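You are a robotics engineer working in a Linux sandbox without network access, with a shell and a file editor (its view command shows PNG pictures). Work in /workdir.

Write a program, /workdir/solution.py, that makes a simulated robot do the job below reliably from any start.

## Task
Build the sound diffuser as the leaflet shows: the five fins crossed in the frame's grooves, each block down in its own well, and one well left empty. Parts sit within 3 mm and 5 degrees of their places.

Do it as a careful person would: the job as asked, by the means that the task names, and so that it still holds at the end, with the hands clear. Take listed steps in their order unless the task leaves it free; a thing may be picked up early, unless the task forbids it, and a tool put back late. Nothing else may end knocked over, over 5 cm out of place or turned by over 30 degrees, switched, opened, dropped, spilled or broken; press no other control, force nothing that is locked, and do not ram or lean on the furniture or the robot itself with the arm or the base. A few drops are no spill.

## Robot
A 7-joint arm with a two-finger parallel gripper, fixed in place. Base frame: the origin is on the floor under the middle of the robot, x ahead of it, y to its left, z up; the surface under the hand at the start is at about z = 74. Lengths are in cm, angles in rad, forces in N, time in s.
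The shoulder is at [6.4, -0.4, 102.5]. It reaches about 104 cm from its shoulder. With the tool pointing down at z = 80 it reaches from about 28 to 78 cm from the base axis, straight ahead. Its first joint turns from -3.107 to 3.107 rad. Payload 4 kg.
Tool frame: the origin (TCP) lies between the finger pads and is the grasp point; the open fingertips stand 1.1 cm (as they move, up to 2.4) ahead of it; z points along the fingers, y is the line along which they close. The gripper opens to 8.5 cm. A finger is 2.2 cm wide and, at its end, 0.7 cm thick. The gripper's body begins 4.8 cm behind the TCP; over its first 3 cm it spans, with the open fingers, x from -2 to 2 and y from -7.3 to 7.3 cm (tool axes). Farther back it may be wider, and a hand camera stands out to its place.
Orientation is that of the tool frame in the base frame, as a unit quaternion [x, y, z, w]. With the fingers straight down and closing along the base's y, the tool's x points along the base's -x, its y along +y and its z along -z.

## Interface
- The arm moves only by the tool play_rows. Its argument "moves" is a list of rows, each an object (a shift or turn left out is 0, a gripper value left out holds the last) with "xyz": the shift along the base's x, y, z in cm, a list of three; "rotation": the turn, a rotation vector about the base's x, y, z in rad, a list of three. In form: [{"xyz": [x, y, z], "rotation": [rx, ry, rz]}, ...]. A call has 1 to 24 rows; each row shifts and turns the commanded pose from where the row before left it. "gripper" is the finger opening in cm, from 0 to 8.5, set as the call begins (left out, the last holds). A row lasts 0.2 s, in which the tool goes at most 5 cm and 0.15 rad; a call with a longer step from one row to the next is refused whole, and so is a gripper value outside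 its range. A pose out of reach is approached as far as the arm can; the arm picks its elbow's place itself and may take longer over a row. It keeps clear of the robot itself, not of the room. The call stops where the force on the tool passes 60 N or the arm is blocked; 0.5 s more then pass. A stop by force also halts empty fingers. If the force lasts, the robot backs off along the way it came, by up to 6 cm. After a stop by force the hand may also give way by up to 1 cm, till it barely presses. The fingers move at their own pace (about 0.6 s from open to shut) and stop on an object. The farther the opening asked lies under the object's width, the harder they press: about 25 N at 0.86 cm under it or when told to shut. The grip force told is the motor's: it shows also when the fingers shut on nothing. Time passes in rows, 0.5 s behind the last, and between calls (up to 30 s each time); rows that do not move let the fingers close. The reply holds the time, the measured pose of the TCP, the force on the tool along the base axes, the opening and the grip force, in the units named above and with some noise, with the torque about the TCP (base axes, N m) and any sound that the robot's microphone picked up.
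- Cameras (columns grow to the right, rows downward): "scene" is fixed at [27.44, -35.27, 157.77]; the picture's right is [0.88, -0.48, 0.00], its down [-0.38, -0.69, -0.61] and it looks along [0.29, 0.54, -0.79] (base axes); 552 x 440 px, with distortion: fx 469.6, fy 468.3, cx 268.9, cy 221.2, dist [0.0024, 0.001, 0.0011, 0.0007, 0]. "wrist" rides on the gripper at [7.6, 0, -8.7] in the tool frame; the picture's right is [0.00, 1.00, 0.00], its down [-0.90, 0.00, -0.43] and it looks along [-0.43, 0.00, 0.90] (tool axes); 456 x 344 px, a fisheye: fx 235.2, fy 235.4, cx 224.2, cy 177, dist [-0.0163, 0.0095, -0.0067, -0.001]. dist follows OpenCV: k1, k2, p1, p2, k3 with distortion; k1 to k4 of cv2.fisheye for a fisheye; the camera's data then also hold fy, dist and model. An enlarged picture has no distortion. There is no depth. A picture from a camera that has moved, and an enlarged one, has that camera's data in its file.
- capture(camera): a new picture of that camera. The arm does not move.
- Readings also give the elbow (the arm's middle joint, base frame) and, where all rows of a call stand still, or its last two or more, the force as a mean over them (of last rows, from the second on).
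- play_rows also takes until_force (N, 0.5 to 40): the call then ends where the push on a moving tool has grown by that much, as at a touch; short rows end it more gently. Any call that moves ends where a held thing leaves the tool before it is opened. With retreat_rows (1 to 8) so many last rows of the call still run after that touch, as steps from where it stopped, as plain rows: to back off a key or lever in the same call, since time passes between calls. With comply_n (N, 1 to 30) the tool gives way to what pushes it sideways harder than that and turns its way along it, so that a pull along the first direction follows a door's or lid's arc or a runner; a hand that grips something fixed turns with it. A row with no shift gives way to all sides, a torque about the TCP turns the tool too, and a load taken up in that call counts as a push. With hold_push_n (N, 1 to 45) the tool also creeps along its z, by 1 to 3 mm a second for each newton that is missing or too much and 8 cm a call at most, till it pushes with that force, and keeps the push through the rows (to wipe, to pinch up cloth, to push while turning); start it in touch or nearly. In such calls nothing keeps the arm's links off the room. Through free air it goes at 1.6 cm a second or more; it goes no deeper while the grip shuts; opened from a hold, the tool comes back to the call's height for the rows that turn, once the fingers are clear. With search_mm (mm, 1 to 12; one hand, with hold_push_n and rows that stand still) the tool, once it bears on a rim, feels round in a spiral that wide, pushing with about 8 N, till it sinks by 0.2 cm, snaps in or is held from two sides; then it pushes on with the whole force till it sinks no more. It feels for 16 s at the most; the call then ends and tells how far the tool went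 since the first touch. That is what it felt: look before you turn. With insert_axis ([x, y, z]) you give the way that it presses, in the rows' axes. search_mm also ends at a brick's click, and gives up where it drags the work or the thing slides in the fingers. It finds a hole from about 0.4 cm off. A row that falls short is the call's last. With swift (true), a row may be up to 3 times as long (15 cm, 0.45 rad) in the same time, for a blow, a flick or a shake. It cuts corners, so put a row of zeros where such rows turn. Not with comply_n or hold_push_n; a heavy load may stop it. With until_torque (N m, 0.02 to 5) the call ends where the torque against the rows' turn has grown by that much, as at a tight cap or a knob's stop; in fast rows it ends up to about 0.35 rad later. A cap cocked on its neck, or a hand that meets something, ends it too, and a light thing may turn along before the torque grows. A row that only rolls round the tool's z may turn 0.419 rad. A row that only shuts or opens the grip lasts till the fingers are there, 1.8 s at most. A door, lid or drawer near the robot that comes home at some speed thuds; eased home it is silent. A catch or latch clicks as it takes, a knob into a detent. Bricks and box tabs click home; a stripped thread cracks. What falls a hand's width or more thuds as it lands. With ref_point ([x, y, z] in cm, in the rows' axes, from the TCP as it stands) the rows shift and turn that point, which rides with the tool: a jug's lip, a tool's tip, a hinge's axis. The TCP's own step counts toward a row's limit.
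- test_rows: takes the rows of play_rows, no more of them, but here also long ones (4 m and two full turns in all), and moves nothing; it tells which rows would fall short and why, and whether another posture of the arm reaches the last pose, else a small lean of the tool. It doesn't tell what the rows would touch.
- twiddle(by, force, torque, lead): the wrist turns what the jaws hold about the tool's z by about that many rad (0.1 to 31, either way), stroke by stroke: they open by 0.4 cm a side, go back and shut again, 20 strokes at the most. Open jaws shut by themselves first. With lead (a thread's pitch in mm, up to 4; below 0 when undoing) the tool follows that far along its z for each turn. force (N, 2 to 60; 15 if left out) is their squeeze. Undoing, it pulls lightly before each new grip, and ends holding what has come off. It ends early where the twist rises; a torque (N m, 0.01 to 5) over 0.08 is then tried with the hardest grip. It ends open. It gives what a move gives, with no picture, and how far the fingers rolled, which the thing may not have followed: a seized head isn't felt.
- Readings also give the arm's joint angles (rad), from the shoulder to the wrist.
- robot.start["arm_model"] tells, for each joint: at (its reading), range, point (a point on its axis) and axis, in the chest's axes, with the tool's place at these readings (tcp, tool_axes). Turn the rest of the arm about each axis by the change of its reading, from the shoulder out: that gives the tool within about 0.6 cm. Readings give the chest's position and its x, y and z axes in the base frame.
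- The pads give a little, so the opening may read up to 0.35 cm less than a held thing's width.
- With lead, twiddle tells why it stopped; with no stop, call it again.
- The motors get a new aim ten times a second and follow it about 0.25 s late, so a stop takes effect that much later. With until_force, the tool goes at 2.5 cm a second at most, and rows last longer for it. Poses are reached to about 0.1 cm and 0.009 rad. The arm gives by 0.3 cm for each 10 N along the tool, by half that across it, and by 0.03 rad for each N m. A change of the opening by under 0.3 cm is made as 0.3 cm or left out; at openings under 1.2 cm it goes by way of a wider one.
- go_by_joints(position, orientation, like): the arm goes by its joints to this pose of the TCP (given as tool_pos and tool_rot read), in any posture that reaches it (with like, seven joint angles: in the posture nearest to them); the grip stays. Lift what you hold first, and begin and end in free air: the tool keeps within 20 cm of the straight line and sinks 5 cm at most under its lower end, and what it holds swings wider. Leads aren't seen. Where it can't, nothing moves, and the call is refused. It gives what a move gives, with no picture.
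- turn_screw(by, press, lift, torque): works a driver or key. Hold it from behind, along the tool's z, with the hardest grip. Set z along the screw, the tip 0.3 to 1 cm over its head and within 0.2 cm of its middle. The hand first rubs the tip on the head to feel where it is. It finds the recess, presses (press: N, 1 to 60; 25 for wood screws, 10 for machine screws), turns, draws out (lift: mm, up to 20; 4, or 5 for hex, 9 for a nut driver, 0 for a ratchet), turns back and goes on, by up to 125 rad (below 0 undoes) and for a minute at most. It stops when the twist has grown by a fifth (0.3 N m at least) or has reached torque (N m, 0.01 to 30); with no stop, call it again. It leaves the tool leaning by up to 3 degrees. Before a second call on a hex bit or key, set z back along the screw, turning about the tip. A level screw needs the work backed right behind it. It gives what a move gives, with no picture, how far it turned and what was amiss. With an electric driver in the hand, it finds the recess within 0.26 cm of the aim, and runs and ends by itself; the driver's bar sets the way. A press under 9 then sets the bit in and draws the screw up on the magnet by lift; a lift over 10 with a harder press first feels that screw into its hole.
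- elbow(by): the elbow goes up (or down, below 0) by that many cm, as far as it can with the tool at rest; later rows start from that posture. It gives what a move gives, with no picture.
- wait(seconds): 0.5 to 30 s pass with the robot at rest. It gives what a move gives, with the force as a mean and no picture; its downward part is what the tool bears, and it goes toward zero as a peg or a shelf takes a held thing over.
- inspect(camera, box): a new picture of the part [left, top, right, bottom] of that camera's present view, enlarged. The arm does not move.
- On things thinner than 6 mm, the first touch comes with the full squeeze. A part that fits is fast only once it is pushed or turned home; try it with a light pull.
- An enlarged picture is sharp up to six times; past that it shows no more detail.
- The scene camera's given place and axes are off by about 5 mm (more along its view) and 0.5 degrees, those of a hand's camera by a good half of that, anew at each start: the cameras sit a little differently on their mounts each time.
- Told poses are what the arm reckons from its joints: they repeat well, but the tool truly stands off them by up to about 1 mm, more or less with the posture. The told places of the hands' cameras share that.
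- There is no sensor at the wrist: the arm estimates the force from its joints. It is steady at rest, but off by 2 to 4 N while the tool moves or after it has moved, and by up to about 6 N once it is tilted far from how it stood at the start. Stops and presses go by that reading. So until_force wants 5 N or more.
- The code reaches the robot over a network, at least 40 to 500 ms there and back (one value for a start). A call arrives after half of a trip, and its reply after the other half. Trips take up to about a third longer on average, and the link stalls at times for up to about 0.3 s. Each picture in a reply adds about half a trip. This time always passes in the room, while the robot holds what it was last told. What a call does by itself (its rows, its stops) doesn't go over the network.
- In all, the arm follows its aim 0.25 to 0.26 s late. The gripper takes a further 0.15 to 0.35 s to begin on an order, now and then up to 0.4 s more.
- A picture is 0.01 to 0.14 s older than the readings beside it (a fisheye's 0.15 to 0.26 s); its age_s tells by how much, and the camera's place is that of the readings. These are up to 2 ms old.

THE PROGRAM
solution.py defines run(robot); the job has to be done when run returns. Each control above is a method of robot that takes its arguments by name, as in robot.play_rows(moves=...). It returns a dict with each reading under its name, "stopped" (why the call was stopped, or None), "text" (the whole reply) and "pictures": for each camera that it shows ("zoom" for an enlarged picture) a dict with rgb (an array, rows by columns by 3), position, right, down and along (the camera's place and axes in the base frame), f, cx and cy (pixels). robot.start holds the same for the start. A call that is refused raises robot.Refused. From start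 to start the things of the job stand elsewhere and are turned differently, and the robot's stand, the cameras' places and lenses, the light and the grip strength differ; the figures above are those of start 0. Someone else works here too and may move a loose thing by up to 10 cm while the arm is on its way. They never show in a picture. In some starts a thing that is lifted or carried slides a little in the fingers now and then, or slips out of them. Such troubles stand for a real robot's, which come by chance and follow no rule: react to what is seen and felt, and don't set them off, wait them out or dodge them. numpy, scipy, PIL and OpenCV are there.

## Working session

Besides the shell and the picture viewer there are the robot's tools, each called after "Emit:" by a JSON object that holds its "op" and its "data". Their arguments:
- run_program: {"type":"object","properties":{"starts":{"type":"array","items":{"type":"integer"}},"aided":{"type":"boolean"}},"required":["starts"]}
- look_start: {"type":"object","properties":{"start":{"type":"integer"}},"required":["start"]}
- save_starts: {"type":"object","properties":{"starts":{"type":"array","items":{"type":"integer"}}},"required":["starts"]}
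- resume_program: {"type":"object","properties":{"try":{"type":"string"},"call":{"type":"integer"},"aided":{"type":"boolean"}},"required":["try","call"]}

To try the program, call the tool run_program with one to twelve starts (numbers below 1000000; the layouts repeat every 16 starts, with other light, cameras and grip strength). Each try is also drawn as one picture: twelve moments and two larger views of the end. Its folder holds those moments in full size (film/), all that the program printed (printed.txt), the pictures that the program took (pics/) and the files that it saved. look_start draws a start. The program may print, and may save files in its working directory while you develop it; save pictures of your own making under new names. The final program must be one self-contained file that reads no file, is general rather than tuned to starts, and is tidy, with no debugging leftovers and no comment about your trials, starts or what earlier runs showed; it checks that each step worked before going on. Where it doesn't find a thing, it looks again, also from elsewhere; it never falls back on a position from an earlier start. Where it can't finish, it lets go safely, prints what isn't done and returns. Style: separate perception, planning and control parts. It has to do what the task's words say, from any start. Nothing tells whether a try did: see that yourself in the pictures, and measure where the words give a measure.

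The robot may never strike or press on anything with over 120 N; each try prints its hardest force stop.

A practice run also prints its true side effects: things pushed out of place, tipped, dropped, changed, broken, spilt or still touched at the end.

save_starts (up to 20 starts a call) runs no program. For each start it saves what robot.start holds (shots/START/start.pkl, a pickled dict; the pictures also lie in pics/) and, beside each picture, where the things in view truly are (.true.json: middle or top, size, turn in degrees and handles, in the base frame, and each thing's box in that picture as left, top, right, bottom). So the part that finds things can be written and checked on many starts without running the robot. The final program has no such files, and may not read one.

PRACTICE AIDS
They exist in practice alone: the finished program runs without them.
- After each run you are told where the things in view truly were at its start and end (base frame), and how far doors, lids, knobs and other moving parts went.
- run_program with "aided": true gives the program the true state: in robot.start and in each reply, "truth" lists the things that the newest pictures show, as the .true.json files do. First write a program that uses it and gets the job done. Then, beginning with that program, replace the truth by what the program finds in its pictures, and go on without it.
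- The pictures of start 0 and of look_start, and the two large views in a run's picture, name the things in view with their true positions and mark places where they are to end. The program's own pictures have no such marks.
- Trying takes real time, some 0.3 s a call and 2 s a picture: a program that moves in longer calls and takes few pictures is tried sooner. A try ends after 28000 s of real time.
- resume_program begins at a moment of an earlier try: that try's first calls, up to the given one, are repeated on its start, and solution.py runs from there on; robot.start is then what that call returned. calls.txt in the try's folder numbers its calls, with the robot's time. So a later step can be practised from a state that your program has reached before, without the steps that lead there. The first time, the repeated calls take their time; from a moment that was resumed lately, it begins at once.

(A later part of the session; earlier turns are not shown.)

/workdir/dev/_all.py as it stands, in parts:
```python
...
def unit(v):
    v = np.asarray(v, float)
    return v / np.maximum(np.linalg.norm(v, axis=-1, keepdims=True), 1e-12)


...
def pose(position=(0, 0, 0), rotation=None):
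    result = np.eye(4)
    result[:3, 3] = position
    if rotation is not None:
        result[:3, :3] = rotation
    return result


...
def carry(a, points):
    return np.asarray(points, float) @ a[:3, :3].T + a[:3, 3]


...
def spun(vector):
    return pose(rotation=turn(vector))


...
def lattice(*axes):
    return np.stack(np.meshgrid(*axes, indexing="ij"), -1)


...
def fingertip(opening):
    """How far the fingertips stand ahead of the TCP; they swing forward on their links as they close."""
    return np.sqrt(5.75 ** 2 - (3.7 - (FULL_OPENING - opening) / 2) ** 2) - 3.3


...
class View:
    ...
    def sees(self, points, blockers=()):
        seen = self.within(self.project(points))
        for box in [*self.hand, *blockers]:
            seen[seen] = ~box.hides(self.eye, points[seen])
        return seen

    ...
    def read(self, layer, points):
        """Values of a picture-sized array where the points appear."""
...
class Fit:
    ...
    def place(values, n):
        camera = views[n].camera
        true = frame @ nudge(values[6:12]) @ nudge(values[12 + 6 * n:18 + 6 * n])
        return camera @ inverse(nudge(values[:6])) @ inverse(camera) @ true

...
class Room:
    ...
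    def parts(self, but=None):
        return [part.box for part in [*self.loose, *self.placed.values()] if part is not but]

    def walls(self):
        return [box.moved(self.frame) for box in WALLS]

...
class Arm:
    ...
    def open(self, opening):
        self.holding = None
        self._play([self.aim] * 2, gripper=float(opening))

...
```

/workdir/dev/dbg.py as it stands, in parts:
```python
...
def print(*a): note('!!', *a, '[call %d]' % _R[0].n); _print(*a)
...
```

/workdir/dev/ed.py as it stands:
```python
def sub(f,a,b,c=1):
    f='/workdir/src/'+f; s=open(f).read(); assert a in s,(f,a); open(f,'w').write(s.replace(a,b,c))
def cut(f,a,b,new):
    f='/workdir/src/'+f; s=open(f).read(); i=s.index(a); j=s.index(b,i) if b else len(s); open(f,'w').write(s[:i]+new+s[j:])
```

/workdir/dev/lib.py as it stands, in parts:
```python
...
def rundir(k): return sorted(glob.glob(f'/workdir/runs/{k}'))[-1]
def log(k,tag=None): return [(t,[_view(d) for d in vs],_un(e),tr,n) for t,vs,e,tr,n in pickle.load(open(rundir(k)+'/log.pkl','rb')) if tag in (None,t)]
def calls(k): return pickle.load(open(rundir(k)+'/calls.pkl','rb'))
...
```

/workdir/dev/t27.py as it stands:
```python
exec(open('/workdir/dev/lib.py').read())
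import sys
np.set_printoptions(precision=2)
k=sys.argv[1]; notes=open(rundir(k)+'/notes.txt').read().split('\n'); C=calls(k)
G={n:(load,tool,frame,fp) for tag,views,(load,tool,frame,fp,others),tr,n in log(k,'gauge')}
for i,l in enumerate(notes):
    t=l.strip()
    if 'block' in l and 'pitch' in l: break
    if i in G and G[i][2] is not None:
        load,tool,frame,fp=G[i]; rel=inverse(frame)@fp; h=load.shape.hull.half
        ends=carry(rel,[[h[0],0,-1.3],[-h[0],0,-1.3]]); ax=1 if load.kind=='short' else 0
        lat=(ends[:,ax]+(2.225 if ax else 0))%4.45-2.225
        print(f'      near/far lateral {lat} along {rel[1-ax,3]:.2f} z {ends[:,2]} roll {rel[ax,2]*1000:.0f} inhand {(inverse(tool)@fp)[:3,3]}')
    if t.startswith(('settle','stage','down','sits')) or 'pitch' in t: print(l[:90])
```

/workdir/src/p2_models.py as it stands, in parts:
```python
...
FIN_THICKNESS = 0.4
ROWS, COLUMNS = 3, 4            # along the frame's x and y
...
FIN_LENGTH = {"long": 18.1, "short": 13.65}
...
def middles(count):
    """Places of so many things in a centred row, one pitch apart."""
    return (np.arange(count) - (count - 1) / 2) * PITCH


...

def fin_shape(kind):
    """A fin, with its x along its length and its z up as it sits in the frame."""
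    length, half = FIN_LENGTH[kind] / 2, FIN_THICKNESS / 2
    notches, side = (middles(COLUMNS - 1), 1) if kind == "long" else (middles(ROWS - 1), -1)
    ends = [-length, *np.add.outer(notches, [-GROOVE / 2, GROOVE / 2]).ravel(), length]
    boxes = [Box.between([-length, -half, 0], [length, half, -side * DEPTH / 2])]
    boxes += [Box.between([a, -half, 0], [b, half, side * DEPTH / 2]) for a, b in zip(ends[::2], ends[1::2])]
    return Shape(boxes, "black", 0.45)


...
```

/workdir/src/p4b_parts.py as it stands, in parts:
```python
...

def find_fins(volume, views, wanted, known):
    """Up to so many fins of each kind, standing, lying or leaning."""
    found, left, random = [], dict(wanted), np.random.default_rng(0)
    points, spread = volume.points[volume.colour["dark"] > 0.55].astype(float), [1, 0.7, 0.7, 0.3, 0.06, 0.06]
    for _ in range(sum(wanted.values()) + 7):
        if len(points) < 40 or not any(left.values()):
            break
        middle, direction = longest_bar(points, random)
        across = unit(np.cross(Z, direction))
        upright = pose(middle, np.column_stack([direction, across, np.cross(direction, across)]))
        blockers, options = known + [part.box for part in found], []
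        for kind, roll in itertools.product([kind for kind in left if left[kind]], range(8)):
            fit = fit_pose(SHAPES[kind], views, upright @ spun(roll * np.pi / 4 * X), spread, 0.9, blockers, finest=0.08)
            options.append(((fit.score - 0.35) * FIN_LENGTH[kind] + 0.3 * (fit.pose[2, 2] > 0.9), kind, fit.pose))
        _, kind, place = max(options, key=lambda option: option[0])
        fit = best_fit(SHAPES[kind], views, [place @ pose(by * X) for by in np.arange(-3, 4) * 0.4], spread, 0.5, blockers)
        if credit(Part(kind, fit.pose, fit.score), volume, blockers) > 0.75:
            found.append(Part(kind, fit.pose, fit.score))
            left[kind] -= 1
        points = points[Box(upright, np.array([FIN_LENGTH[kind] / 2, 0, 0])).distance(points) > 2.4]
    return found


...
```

```bash
cd /workdir; python3 dev/t27.py '015_start1' | cut -c1-120 | sed -n 1,100p
```

```text
    sits long fin (0,) [0.   0.   0.06] [ 8.03  1.76 -4.32] 0.09 1252 11
long fin (0,) long [ 54.81 -10.11  76.1 ] pitch 0 at [0.   0.   2.04] cost 0.0  
    sits long fin (0,) [-0.11  0.21 -0.02] [-14.09 -13.61 -41.27] 0.13 1229 11
long fin (0,) long [ 49.81 -10.11  76.1 ] pitch -10 at [1.77 0.   2.  ] cost 0.6  
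      near/far lateral [-0.08 -0.12] along -0.21 z [0.53 0.38] roll -7 inhand [-1.67  0.03  2.71]
      near/far lateral [-0.16 -0.06] along -0.01 z [0.43 0.48] roll -5 inhand [-1.69 -0.    2.74]
      settle 5 0.048
      near/far lateral [ 0.01 -0.07] along 0.01 z [-1.2   0.41] roll 6 inhand [-1.73  0.04  2.53]
    stage 0.7 [-0.41 -0.41  1.2   1.2 ] [-1.6  0.7  4.5]
      near/far lateral [ 0.08 -0.02] along -0.00 z [0.84 2.31] roll 4 inhand [-1.72  0.03  2.52]
      near/far lateral [0.03 0.01] along 0.07 z [0.46 0.42] roll 1 inhand [-1.69  0.01  2.5 ]
      settle 2 0.033
      near/far lateral [-0.03 -0.01] along -0.02 z [-1.22  0.41] roll -1 inhand [-1.77  0.02  2.36]
    stage 0.7 [-0.41 -0.41  1.22  1.22] [1.3 0.6 7.1]
      near/far lateral [0.03 0.03] along -0.09 z [0.7  2.23] roll 0 inhand [-1.77  0.    2.42]
      near/far lateral [0.01 0.08] along 0.04 z [0.53 0.52] roll -3 inhand [-1.69 -0.02  2.36]
      settle 3 0.024
      near/far lateral [-0.04  0.07] along 0.10 z [-1.61  0.38] roll -3 inhand [-1.7   0.01  2.4 ]
    stage 0.7 [-0.38 -0.38  1.61  1.61] [0.3 1.7 4.7]
      near/far lateral [-0.05  0.05] along 0.04 z [0.63 2.51] roll -3 inhand [-1.71  0.01  2.39]
      near/far lateral [-0.01 -0.06] along -0.06 z [0.33 0.39] roll -2 inhand [-1.8  -0.04  2.42]
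      settle 2 0.033
      near/far lateral [-0.03 -0.04] along -0.17 z [-1.12  0.39] roll 3 inhand [-1.76  0.02  2.2 ]
    stage 0.7 [-0.39 -0.39  1.12  1.12] [-0.1  2.   5.4]
      near/far lateral [-0.01 -0.03] along -0.12 z [0.69 2.09] roll 2 inhand [-1.81  0.01  2.2 ]
      near/far lateral [-0.01  0.01] along 0.06 z [0.5  0.41] roll -3 inhand [-1.77  0.02  2.16]
      settle 1 0.026
      near/far lateral [-0.04 -0.07] along -0.23 z [-1.23  0.41] roll 2 inhand [-1.83 -0.01  2.07]
    stage 0.7 [-0.41 -0.41  1.23  1.23] [1.5 2.9 4.5]
      near/far lateral [-0.03 -0.06] along -0.19 z [0.73 2.27] roll 0 inhand [-1.81 -0.05  2.03]
      near/far lateral [0.01 0.04] along -0.05 z [0.48 0.53] roll 3 inhand [-1.78 -0.01  2.05]
      settle 5 0.064
      near/far lateral [-0.01 -0.03] along -0.10 z [-1.19  0.37] roll 3 inhand [-1.75  0.01  1.96]
    stage 0.7 [-0.37 -0.38  1.19  1.19] [1.3 1.2 4.1]
      near/far lateral [0.05 0.05] along 0.01 z [0.66 2.15] roll -0 inhand [-1.75  0.05  2.13]
    sits long fin (0,) [-0.01 -0.05  0.11] [10.69  2.19  2.99] 0.1 1256 11
long fin (0,) long [58.8   5.44 78.37] pitch 0 at [-4.53  2.25  0.  ] cost 1.9 PARK [66.21
long fin (0,) long [66.18 28.33 83.81] pitch 0 at [-4.05  0.    2.04] cost 2.4  
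      near/far lateral [0.12 0.13] along -0.11 z [0.9  0.94] roll 6 inhand [ 3.9  -0.    1.96]
      near/far lateral [0.09 0.09] along 0.12 z [0.37 0.53] roll -2 inhand [3.88 0.   1.98]
      settle 5 0.031
      near/far lateral [-0.03  0.07] along 0.03 z [-0.7  -0.72] roll 4 inhand [4.01 0.03 2.05]
    stage 0.7 [0.64 0.63 0.63 0.63] [ 3.1 -0.6 -0.4]
    down 0 [2.54 2.53 2.45 2.45] [0.9 0.4 1.7]
    sits long fin (0,) [0.   0.01 0.05] [-4.47 -1.27  4.6 ] 0.66 211 2
long fin (1,) teal [63.98 45.1  79.1 ] pitch -15 at [0.38 0.   3.8 ] cost 0.5 PARK [34.76 
long fin (1,) long [28.77 37.87 75.2 ] pitch -10 at [ 4.47 -0.   -2.  ] cost 4.9 PARK [34.
long fin (1,) long [34.76 25.99 82.87] pitch -40 at [5.17 0.   2.07] cost 3.8  
      near/far lateral [-0.24 -0.19] along -0.42 z [1.12 1.13] roll -9 inhand [-3.06 -0.12  4.78]
      near/far lateral [-0.19 -0.3 ] along -0.33 z [0.65 0.63] roll 4 inhand [-3.13 -0.09  4.81]
      settle 5 0.114
      near/far lateral [-0.07 -0.06] along -0.02 z [-0.6  -0.71] roll -2 inhand [-3.13 -0.04  4.82]
    stage 0.7 [0.69 0.69 0.62 0.62] [1.  1.  1.7]
    down 0 [2.52 2.52 2.48 2.48] [ 1.1 -1.3  0.1]
    sits long fin (1,) [-0.16  0.05  0.05] [-4.17 -2.29  1.06] 0.62 197 2
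short fin (0,) short [ 64.83 -10.13  76.1 ] pitch 0 at [0.   0.   2.04] cost 0.0  
      near/far lateral [-0.33 -0.2 ] along -0.15 z [1.05 1.06] roll -2 inhand [-0.21 -0.01  1.79]
      near/far lateral [-0.17 -0.15] along -0.09 z [0.48 0.46] roll -1 inhand [-0.27  0.01  1.77]
      settle 1 0.031
      near/far lateral [-0.03 -0.05] along -0.02 z [-0.62 -0.68] roll 1 inhand [-0.21  0.    1.78]
    stage 0.7 [0.66 0.66 0.62 0.62] [0.4 0.1 1.8]
      near/far lateral [-0.03 -0.04] along 0.11 z [-1.22 -1.4 ] roll 1 inhand [-0.21 -0.02  1.77]
    stage 2.0 [1.39 1.39 1.2  1.2 ] [-1.2  0.3 11.7]
      near/far lateral [-0.06 -0.05] along -0.03 z [0.31 0.25] roll 1 inhand [-0.2  -0.03  1.81]
      near/far lateral [-0.06 -0.04] along -0.04 z [0.61 0.52] roll -1 inhand [-0.22  0.01  1.73]
      settle 1 0.009
      near/far lateral [-0.04 -0.05] along -0.02 z [-0.55 -0.56] roll -2 inhand [-0.21 -0.03  1.75]
    stage 0.7 [0.55 0.55 0.54 0.54] [3.7 2.  3.5]
      near/far lateral [-0.04 -0.05] along 0.12 z [-1.21 -1.4 ] roll -0 inhand [-0.22  0.01  1.75]
    stage 2.0 [1.4  1.4  1.22 1.22] [0.1 1.3 9.7]
      near/far lateral [-0.12 -0.09] along -0.13 z [0.34 0.18] roll 1 inhand [-0.33  0.03  1.78]
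      near/far lateral [-0.06 -0.08] along -0.01 z [0.6  0.58] roll -1 inhand [-0.22  0.01  1.77]
      settle 1 0.02
      near/far lateral [-0.04 -0.05] along -0.02 z [-0.6  -0.61] roll -0 inhand [-0.2   0.    1.79]
    stage 0.7 [0.59 0.59 0.61 0.61] [1.9 1.1 2.2]
      near/far lateral [-0.04 -0.04] along 0.12 z [-1.21 -1.4 ] roll -1 inhand [-0.22 -0.    1.74]
    stage 2.0 [1.4  1.4  1.23 1.23] [ 1.2  0.3 11.4]
      near/far lateral [-0.05 -0.05] along -0.03 z [0.35 0.3 ] roll -1 inhand [-0.18  0.    1.82]
      near/far lateral [-0.07 -0.06] along -0.08 z [0.67 0.57] roll 3 inhand [-0.24  0.03  1.77]
      settle 5 0.078
      near/far lateral [-0.06 -0.04] along -0.06 z [-0.59 -0.66] roll -2 inhand [-0.25  0.    1.74]
    stage 0.7 [0.66 0.66 0.59 0.59] [ 0.3 -1.3  1.9]
      near/far lateral [-0.04 -0.04] along 0.08 z [-1.24 -1.33] roll -3 inhand [-0.24 -0.02  1.76]
    stage 2.0 [1.33 1.33 1.24 1.24] [-1.3  0.1 11.2]
      near/far lateral [-0.04 -0.03] along -0.06 z [0.18 0.21] roll -4 inhand [-0.25 -0.02  1.8 ]
      near/far lateral [-0.04 -0.04] along -0.01 z [0.62 0.66] roll 0 inhand [-0.26  0.    1.78]
      settle 5 0.057
      near/far lateral [-0.03 -0.03] along -0.06 z [-0.63 -0.6 ] roll -1 inhand [-0.26 -0.02  1.78]
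    stage 0.7 [0.6  0.6  0.63 0.63] [2.  1.5 1. ]
      near/far lateral [-0.04 -0.04] along 0.07 z [-1.23 -1.37] roll -4 inhand [-0.26 -0.03  1.76]
    stage 2.0 [1.37 1.37 1.23 1.23] [0.2 0.  8.8]
      near/far lateral [-0.07 -0.06] along -0.04 z [0.27 0.26] roll -4 inhand [-0.23  0.01  1.77]
      near/far lateral [-0.06 -0.05] along -0.05 z [0.61 0.61] roll -4 inhand [-0.26 -0.04  1.76]
      settle 5 0.049
      near/far lateral [-0.04 -0.03] along -0.06 z [-0.66 -0.64] roll -3 inhand [-0.28 -0.01  1.75]
    stage 0.7 [0.64 0.64 0.66 0.66] [-0.1  0.3  1.1]
      near/far lateral [-0.04 -0.04] along 0.08 z [-1.24 -1.39] roll -2 inhand [-0.22  0.01  1.78]
    stage 2.0 [1.39 1.39 1.23 1.24] [ 0.6 -0.3  8.8]
      near/far lateral [-0.07 -0.06] along 0.01 z [0.32 0.28] roll -2 inhand [-0.26 -0.    1.86]
    sits short fin (0,) [-0.01 -0.09  0.31] [12.25 -6.11 -6.64] 0.18 666 11
```

```bash
cd /workdir; grep -l 'slipped' runs/*/notes.txt; cat > dev/t31.py <<'E'
exec(open('/workdir/dev/lib.py').read())
import re
for f in sorted(glob.glob('/workdir/runs/*/notes.txt')):
    T=open(f).read()
    for m in re.finditer(r'!! (.*): the part slipped.*call (\d+)',T):
        k=f.split('/')[-2]
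        if not os.path.exists(rundir(k)+'/calls.pkl'): continue
        C=calls(k); n=int(m[2]); print(k,m[1]); C=[c for c in C if c[0]<=n]
        i=max(j for j in range(1,len(C)-1) if C[j][8]<C[j-1][8]-0.7)
        for c in C[i:][:3]+C[i:][3:][-2:]: print('   ',c[0],c[1],c[2],c[3],c[8],(c[9] or '')[:50])
E
python3 dev/t31.py; grep -E '^    (long|short) |pitch|survey' runs/015_start1/notes.txt | cut -c1-140 | head -40; python3 - <<'E'
exec(open('/workdir/dev/lib.py').read())
for c in calls('015_start3'):
    if 114<=c[0]<=120: print(c[0],c[1],c[2],c[3],c[7],c[8],(c[9] or '')[:150])
print([round(fingertip(o),2) for o in (0,0.4,2.6,3.6,4.4)])
E
```

```text
runs/011_start1/notes.txt
runs/013_start25/notes.txt
runs/013_start42/notes.txt
runs/014_start25/notes.txt
011_start1 cream block (2, 2)
    408 play_rows 5 [47.24, 20.02, 80.46] 3.89 
    409 play_rows 4 [47.2, 20.0, 82.46] 3.89 
    410 play_rows 16 [47.21, 20.02, 82.92] 2.92 stopped in row 1: the held thing left the tool; th
011_start1 orange block (2, 0)
    528 play_rows 5 [56.23, 30.08, 81.19] 3.89 
    529 play_rows 4 [56.28, 30.1, 83.2] 3.89 
    530 play_rows 20 [56.29, 30.1, 89.52] 2.92 stopped in row 4: the held thing left the tool; th
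013_start25 cream block (0, 0)
    274 play_rows 5 [44.89, 7.5, 80.37] 3.87 
    275 play_rows 4 [44.86, 7.49, 82.4] 2.91 stopped in row 4: the held thing left the tool; th
013_start42 teal block (2, 3)
    453 play_rows 5 [63.46, 45.0, 82.95] 3.89 
    454 play_rows 4 [63.48, 45.09, 84.94] 3.89 
    455 play_rows 18 [64.62, 20.88, 93.01] 2.89 stopped in row 16: the held thing left the tool; t
014_start25 short fin (0,)
    143 play_rows 5 [59.76, -49.92, 78.05] 0.38 
    144 play_rows 4 [59.75, -49.89, 80.06] 0.38 
    146 play_rows 20 [60.3, -30.44, 82.56] 0.38 
    166 play_rows 2 [60.18, -30.49, 82.29] 0.32 
    167 play_rows 24 [60.24, -30.52, 82.16] 0.0 stopped in row 7: the held thing left the tool; th
survey 11 16 clutter 48 spots 92
    short [ 69.87 -10.12  76.1 ] 0 0.58
    long [ 49.79 -10.08  76.1 ] 0 0.53
    long [ 54.81 -10.11  76.1 ] 0 0.54
    short [ 64.83 -10.14  76.1 ] 0 0.58
    short [ 59.84 -10.13  76.1 ] 0 0.56
long fin (0,) long [ 54.81 -10.11  76.1 ] pitch 0 at [0.   0.   2.04] cost 0.0  
survey 11 16 clutter 47 spots 92
    long [58.75  4.42 78.48] 90 0.5
    short [ 69.86 -10.16  76.1 ] 0 0.58
    long [ 49.81 -10.11  76.1 ] 0 0.52
    short [ 64.82 -10.14  76.1 ] 0 0.58
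    short [ 59.85 -10.14  76.1 ] 0 0.55
long fin (0,) long [ 49.81 -10.11  76.1 ] pitch -10 at [1.77 0.   2.  ] cost 0.6  
survey 11 16 clutter 46 spots 92
    long [58.8   5.44 78.37] 89 0.51
    short [ 64.83 -10.13  76.1 ] 0 0.58
    short [ 69.87 -10.13  76.1 ] 0 0.58
    short [59.92 -5.76 76.1 ] 0 0.44
    long [28.77 37.87 75.2 ] 180 0.56
long fin (0,) long [58.8   5.44 78.37] pitch 0 at [-4.53  2.25  0.  ] cost 1.9 PARK [66.21 28.31 83.6 ]
long fin (0,) long [66.18 28.33 83.81] pitch 0 at [-4.05  0.    2.04] cost 2.4  
long fin (1,) teal [63.98 45.1  79.1 ] pitch -15 at [0.38 0.   3.8 ] cost 0.5 PARK [34.76 26.   78.2 ]
long fin (1,) long [28.77 37.87 75.2 ] pitch -10 at [ 4.47 -0.   -2.  ] cost 4.9 PARK [34.71 25.97 82.7 ]
long fin (1,) long [34.76 25.99 82.87] pitch -40 at [5.17 0.   2.07] cost 3.8  
short fin (0,) short [ 64.83 -10.13  76.1 ] pitch 0 at [0.   0.   2.04] cost 0.0  
survey 11 14 clutter 48 spots 83
    short [ 69.88 -10.18  76.1 ] 0 0.57
    short [ 59.85 -10.19  76.1 ] 0 0.56
    short [31.91 38.02 75.2 ] 0 0.61
short fin (0,) short [ 59.85 -10.19  76.1 ] pitch 0 at [0.   0.   2.04] cost 0.0  
survey 11 14 clutter 48 spots 83
    short [ 69.88 -10.19  76.1 ] 0 0.56
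    short [29.82 60.77 86.6 ] 138 0.39
    short [31.92 38.01 75.2 ] 0 0.61
short fin (0,) short [ 69.88 -10.19  76.1 ] pitch 0 at [0.   0.   2.04] cost 0.0  
114 play_rows 17 [51.96, -14.39, 82.28] [0.4, 0.2, -1.2] 3.64 
117 play_rows 18 [51.97, -14.41, 77.45] [0.5, -0.2, 1.1] 3.64 stopped in row 18: the force on the tool changed by as much as was asked; the commanded pose now lies on the row's line, as far along as the tool got
118 play_rows 1 [51.99, -14.4, 77.71] [1.6, 0.1, 0.1] 3.64 
119 play_rows 5 [51.99, -14.4, 77.68] [0.2, 0.8, -0.8] 1.63 
120 play_rows 2 [51.99, -14.4, 77.68] [0.1, 0.9, -1.0] 2.45 
[np.float64(2.42), np.float64(2.44), np.float64(2.4), np.float64(2.31), np.float64(2.21)]
```

```bash
cd /workdir; python3 - <<'E'
exec(open('dev/ed.py').read())
sub('p2_models.py','''def fin_shape(kind):
    """A fin, with its x along its length and its z up as it sits in the frame."""
    length, half = FIN_LENGTH[kind] / 2, FIN_THICKNESS / 2
    notches, side = (middles(COLUMNS - 1), 1) if kind == "long" else (middles(ROWS - 1), -1)
''','''NOTCHES = {"long": (middles(COLUMNS - 1), 1), "short": (middles(ROWS - 1), -1)}     # where, and open up or down


def fin_shape(kind):
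    """A fin, with its x along its length and its z up as it sits in the frame."""
    length, half, (notches, side) = FIN_LENGTH[kind] / 2, FIN_THICKNESS / 2, NOTCHES[kind]
''')
sub('p4b_parts.py','''def find_fins(''','''def notch_light(kind, place, views, blockers):
    """How much light comes through where a fin in this pose has its notches."""
    notches, side = NOTCHES[kind]
    spots = carry(place, lattice(notches, [0], [0.8 * side]).reshape(-1, 3))
    lines, lights = spots[:, None] + np.outer([-0.8, -0.15, 0, 0.15, 0.8], place[:3, 0]), [0.0]
    for view in views:
        facing = np.abs(unit(spots - view.eye) @ place[:3, :3])
        level = np.log(view.read(view.rgb, lines).mean(-1) + 10)
        seen = view.sees(spots, blockers) & (facing[:, 1] > np.maximum(0.35, facing[:, 0]))
        lights += list((level[:, 1:4].max(1) - level[:, [0, 4]].max(1))[seen])
    return np.mean(lights)


def find_fins(''')
E
cat > dev/t32.py <<'E'
exec(open('/workdir/dev/lib.py').read())
for d in sorted(glob.glob('/workdir/runs/01[2-5]*')):
    k=d.split('/')[-1]; out=[]
    for tag,views,room,tr,n in log(k,'survey')[:4]:
        for p in room.loose:
            if p.kind in FIN_LENGTH:
                bl=room.walls()+room.parts(p)
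                a,b=[notch_light(p.kind,p.pose@spun(f*X),views,bl) for f in (0,np.pi)]
                out.append(f"{p.kind[0]}{'' if p.pose[2,2]>.99 else '[%d]'%np.degrees(np.arccos(p.pose[2,2]))}{a*100:.0f}/{b*100:.0f}")
    print(k[4:],' '.join(out))
E
python3 dev/t32.py
```

```text
start18 l70/-36 s99/2 l92/-37 s112/2 s104/2
start19 s85/2 l65/-21 l61/-58 s77/-0 s93/-2 l89/-49 s94/1 l87/-80 s107/-1 s101/-1
start24 s95/-0 l47/-61 s99/8 l87/-9 s101/0
start26 l78/-36 s82/-8 l55/-31 s86/2 s36/3 l104/-63 s100/1 l86/-50 s99/-1 s97/4
start23 s84/-0 l49/-52 l88/-70 s101/-1 s86/-2
start25 s90/1 l45/-54 s114/1 l99/-73 s108/-1 s125/-0 l121/-88 s103/1 l106/-67 s119/1
start34 s86/-1 l71/-36 s93/1 s105/-3 l94/-59 s86/-2 l83/-40 s104/-1 s95/1 l92/-59 s78/0 s80/-1
start42 s95/-4 l93/-52 s90/-4 l102/-56 s98/-3
start12 s96/-2 l58/-57 s95/-2 l101/-73 s98/1
start25 l40/-33 s107/-2 s103/-1 l101/-61 s101/2 l125/-79 s121/-2 s118/-2 l112/-67 s112/2 s115/-1 s96/5 s117/-1 s107/5
start34 s90/-1 l71/-29 s93/2 s107/-2 l95/-63
start5 l67/-25 s84/7 s85/2 l85/-69 s69/-1
start1 s100/1 l87/-51 l94/-68 s89/1 s95/0 l[90]35/1 s96/1 l79/-46 s84/-4 s92/6 l[88]23/-2 s87/0 s93/0 s6/-38 l[179]2/136 s82/2 s91/-9 s130/-1
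start15 s85/1 l61/-21 s[37]0/0 l73/-19 s101/-1 l84/-27 l91/-43 s87/1 s98/0 s103/0 l[99]27/-3 s90/-0 s101/-3 s98/-0 l[105]29/-0 s89/-1 s100/-1 s105/-1
start3 l76/-51 s81/-5 l85/-62 s98/6 s93/1 l[90]58/-0 l79/-46 s94/-3 s91/-3 s90/1 l[90]57/0 s89/2 s97/-3 s93/3 l[89]58/-2 s89/1 s85/5 s98/4
start7 l51/-65 s102/-0 l96/-64 s100/-1 s107/3 s100/-0 l58/-65 s102/2 l102/-60 s112/-3 s[110]29/-1
```

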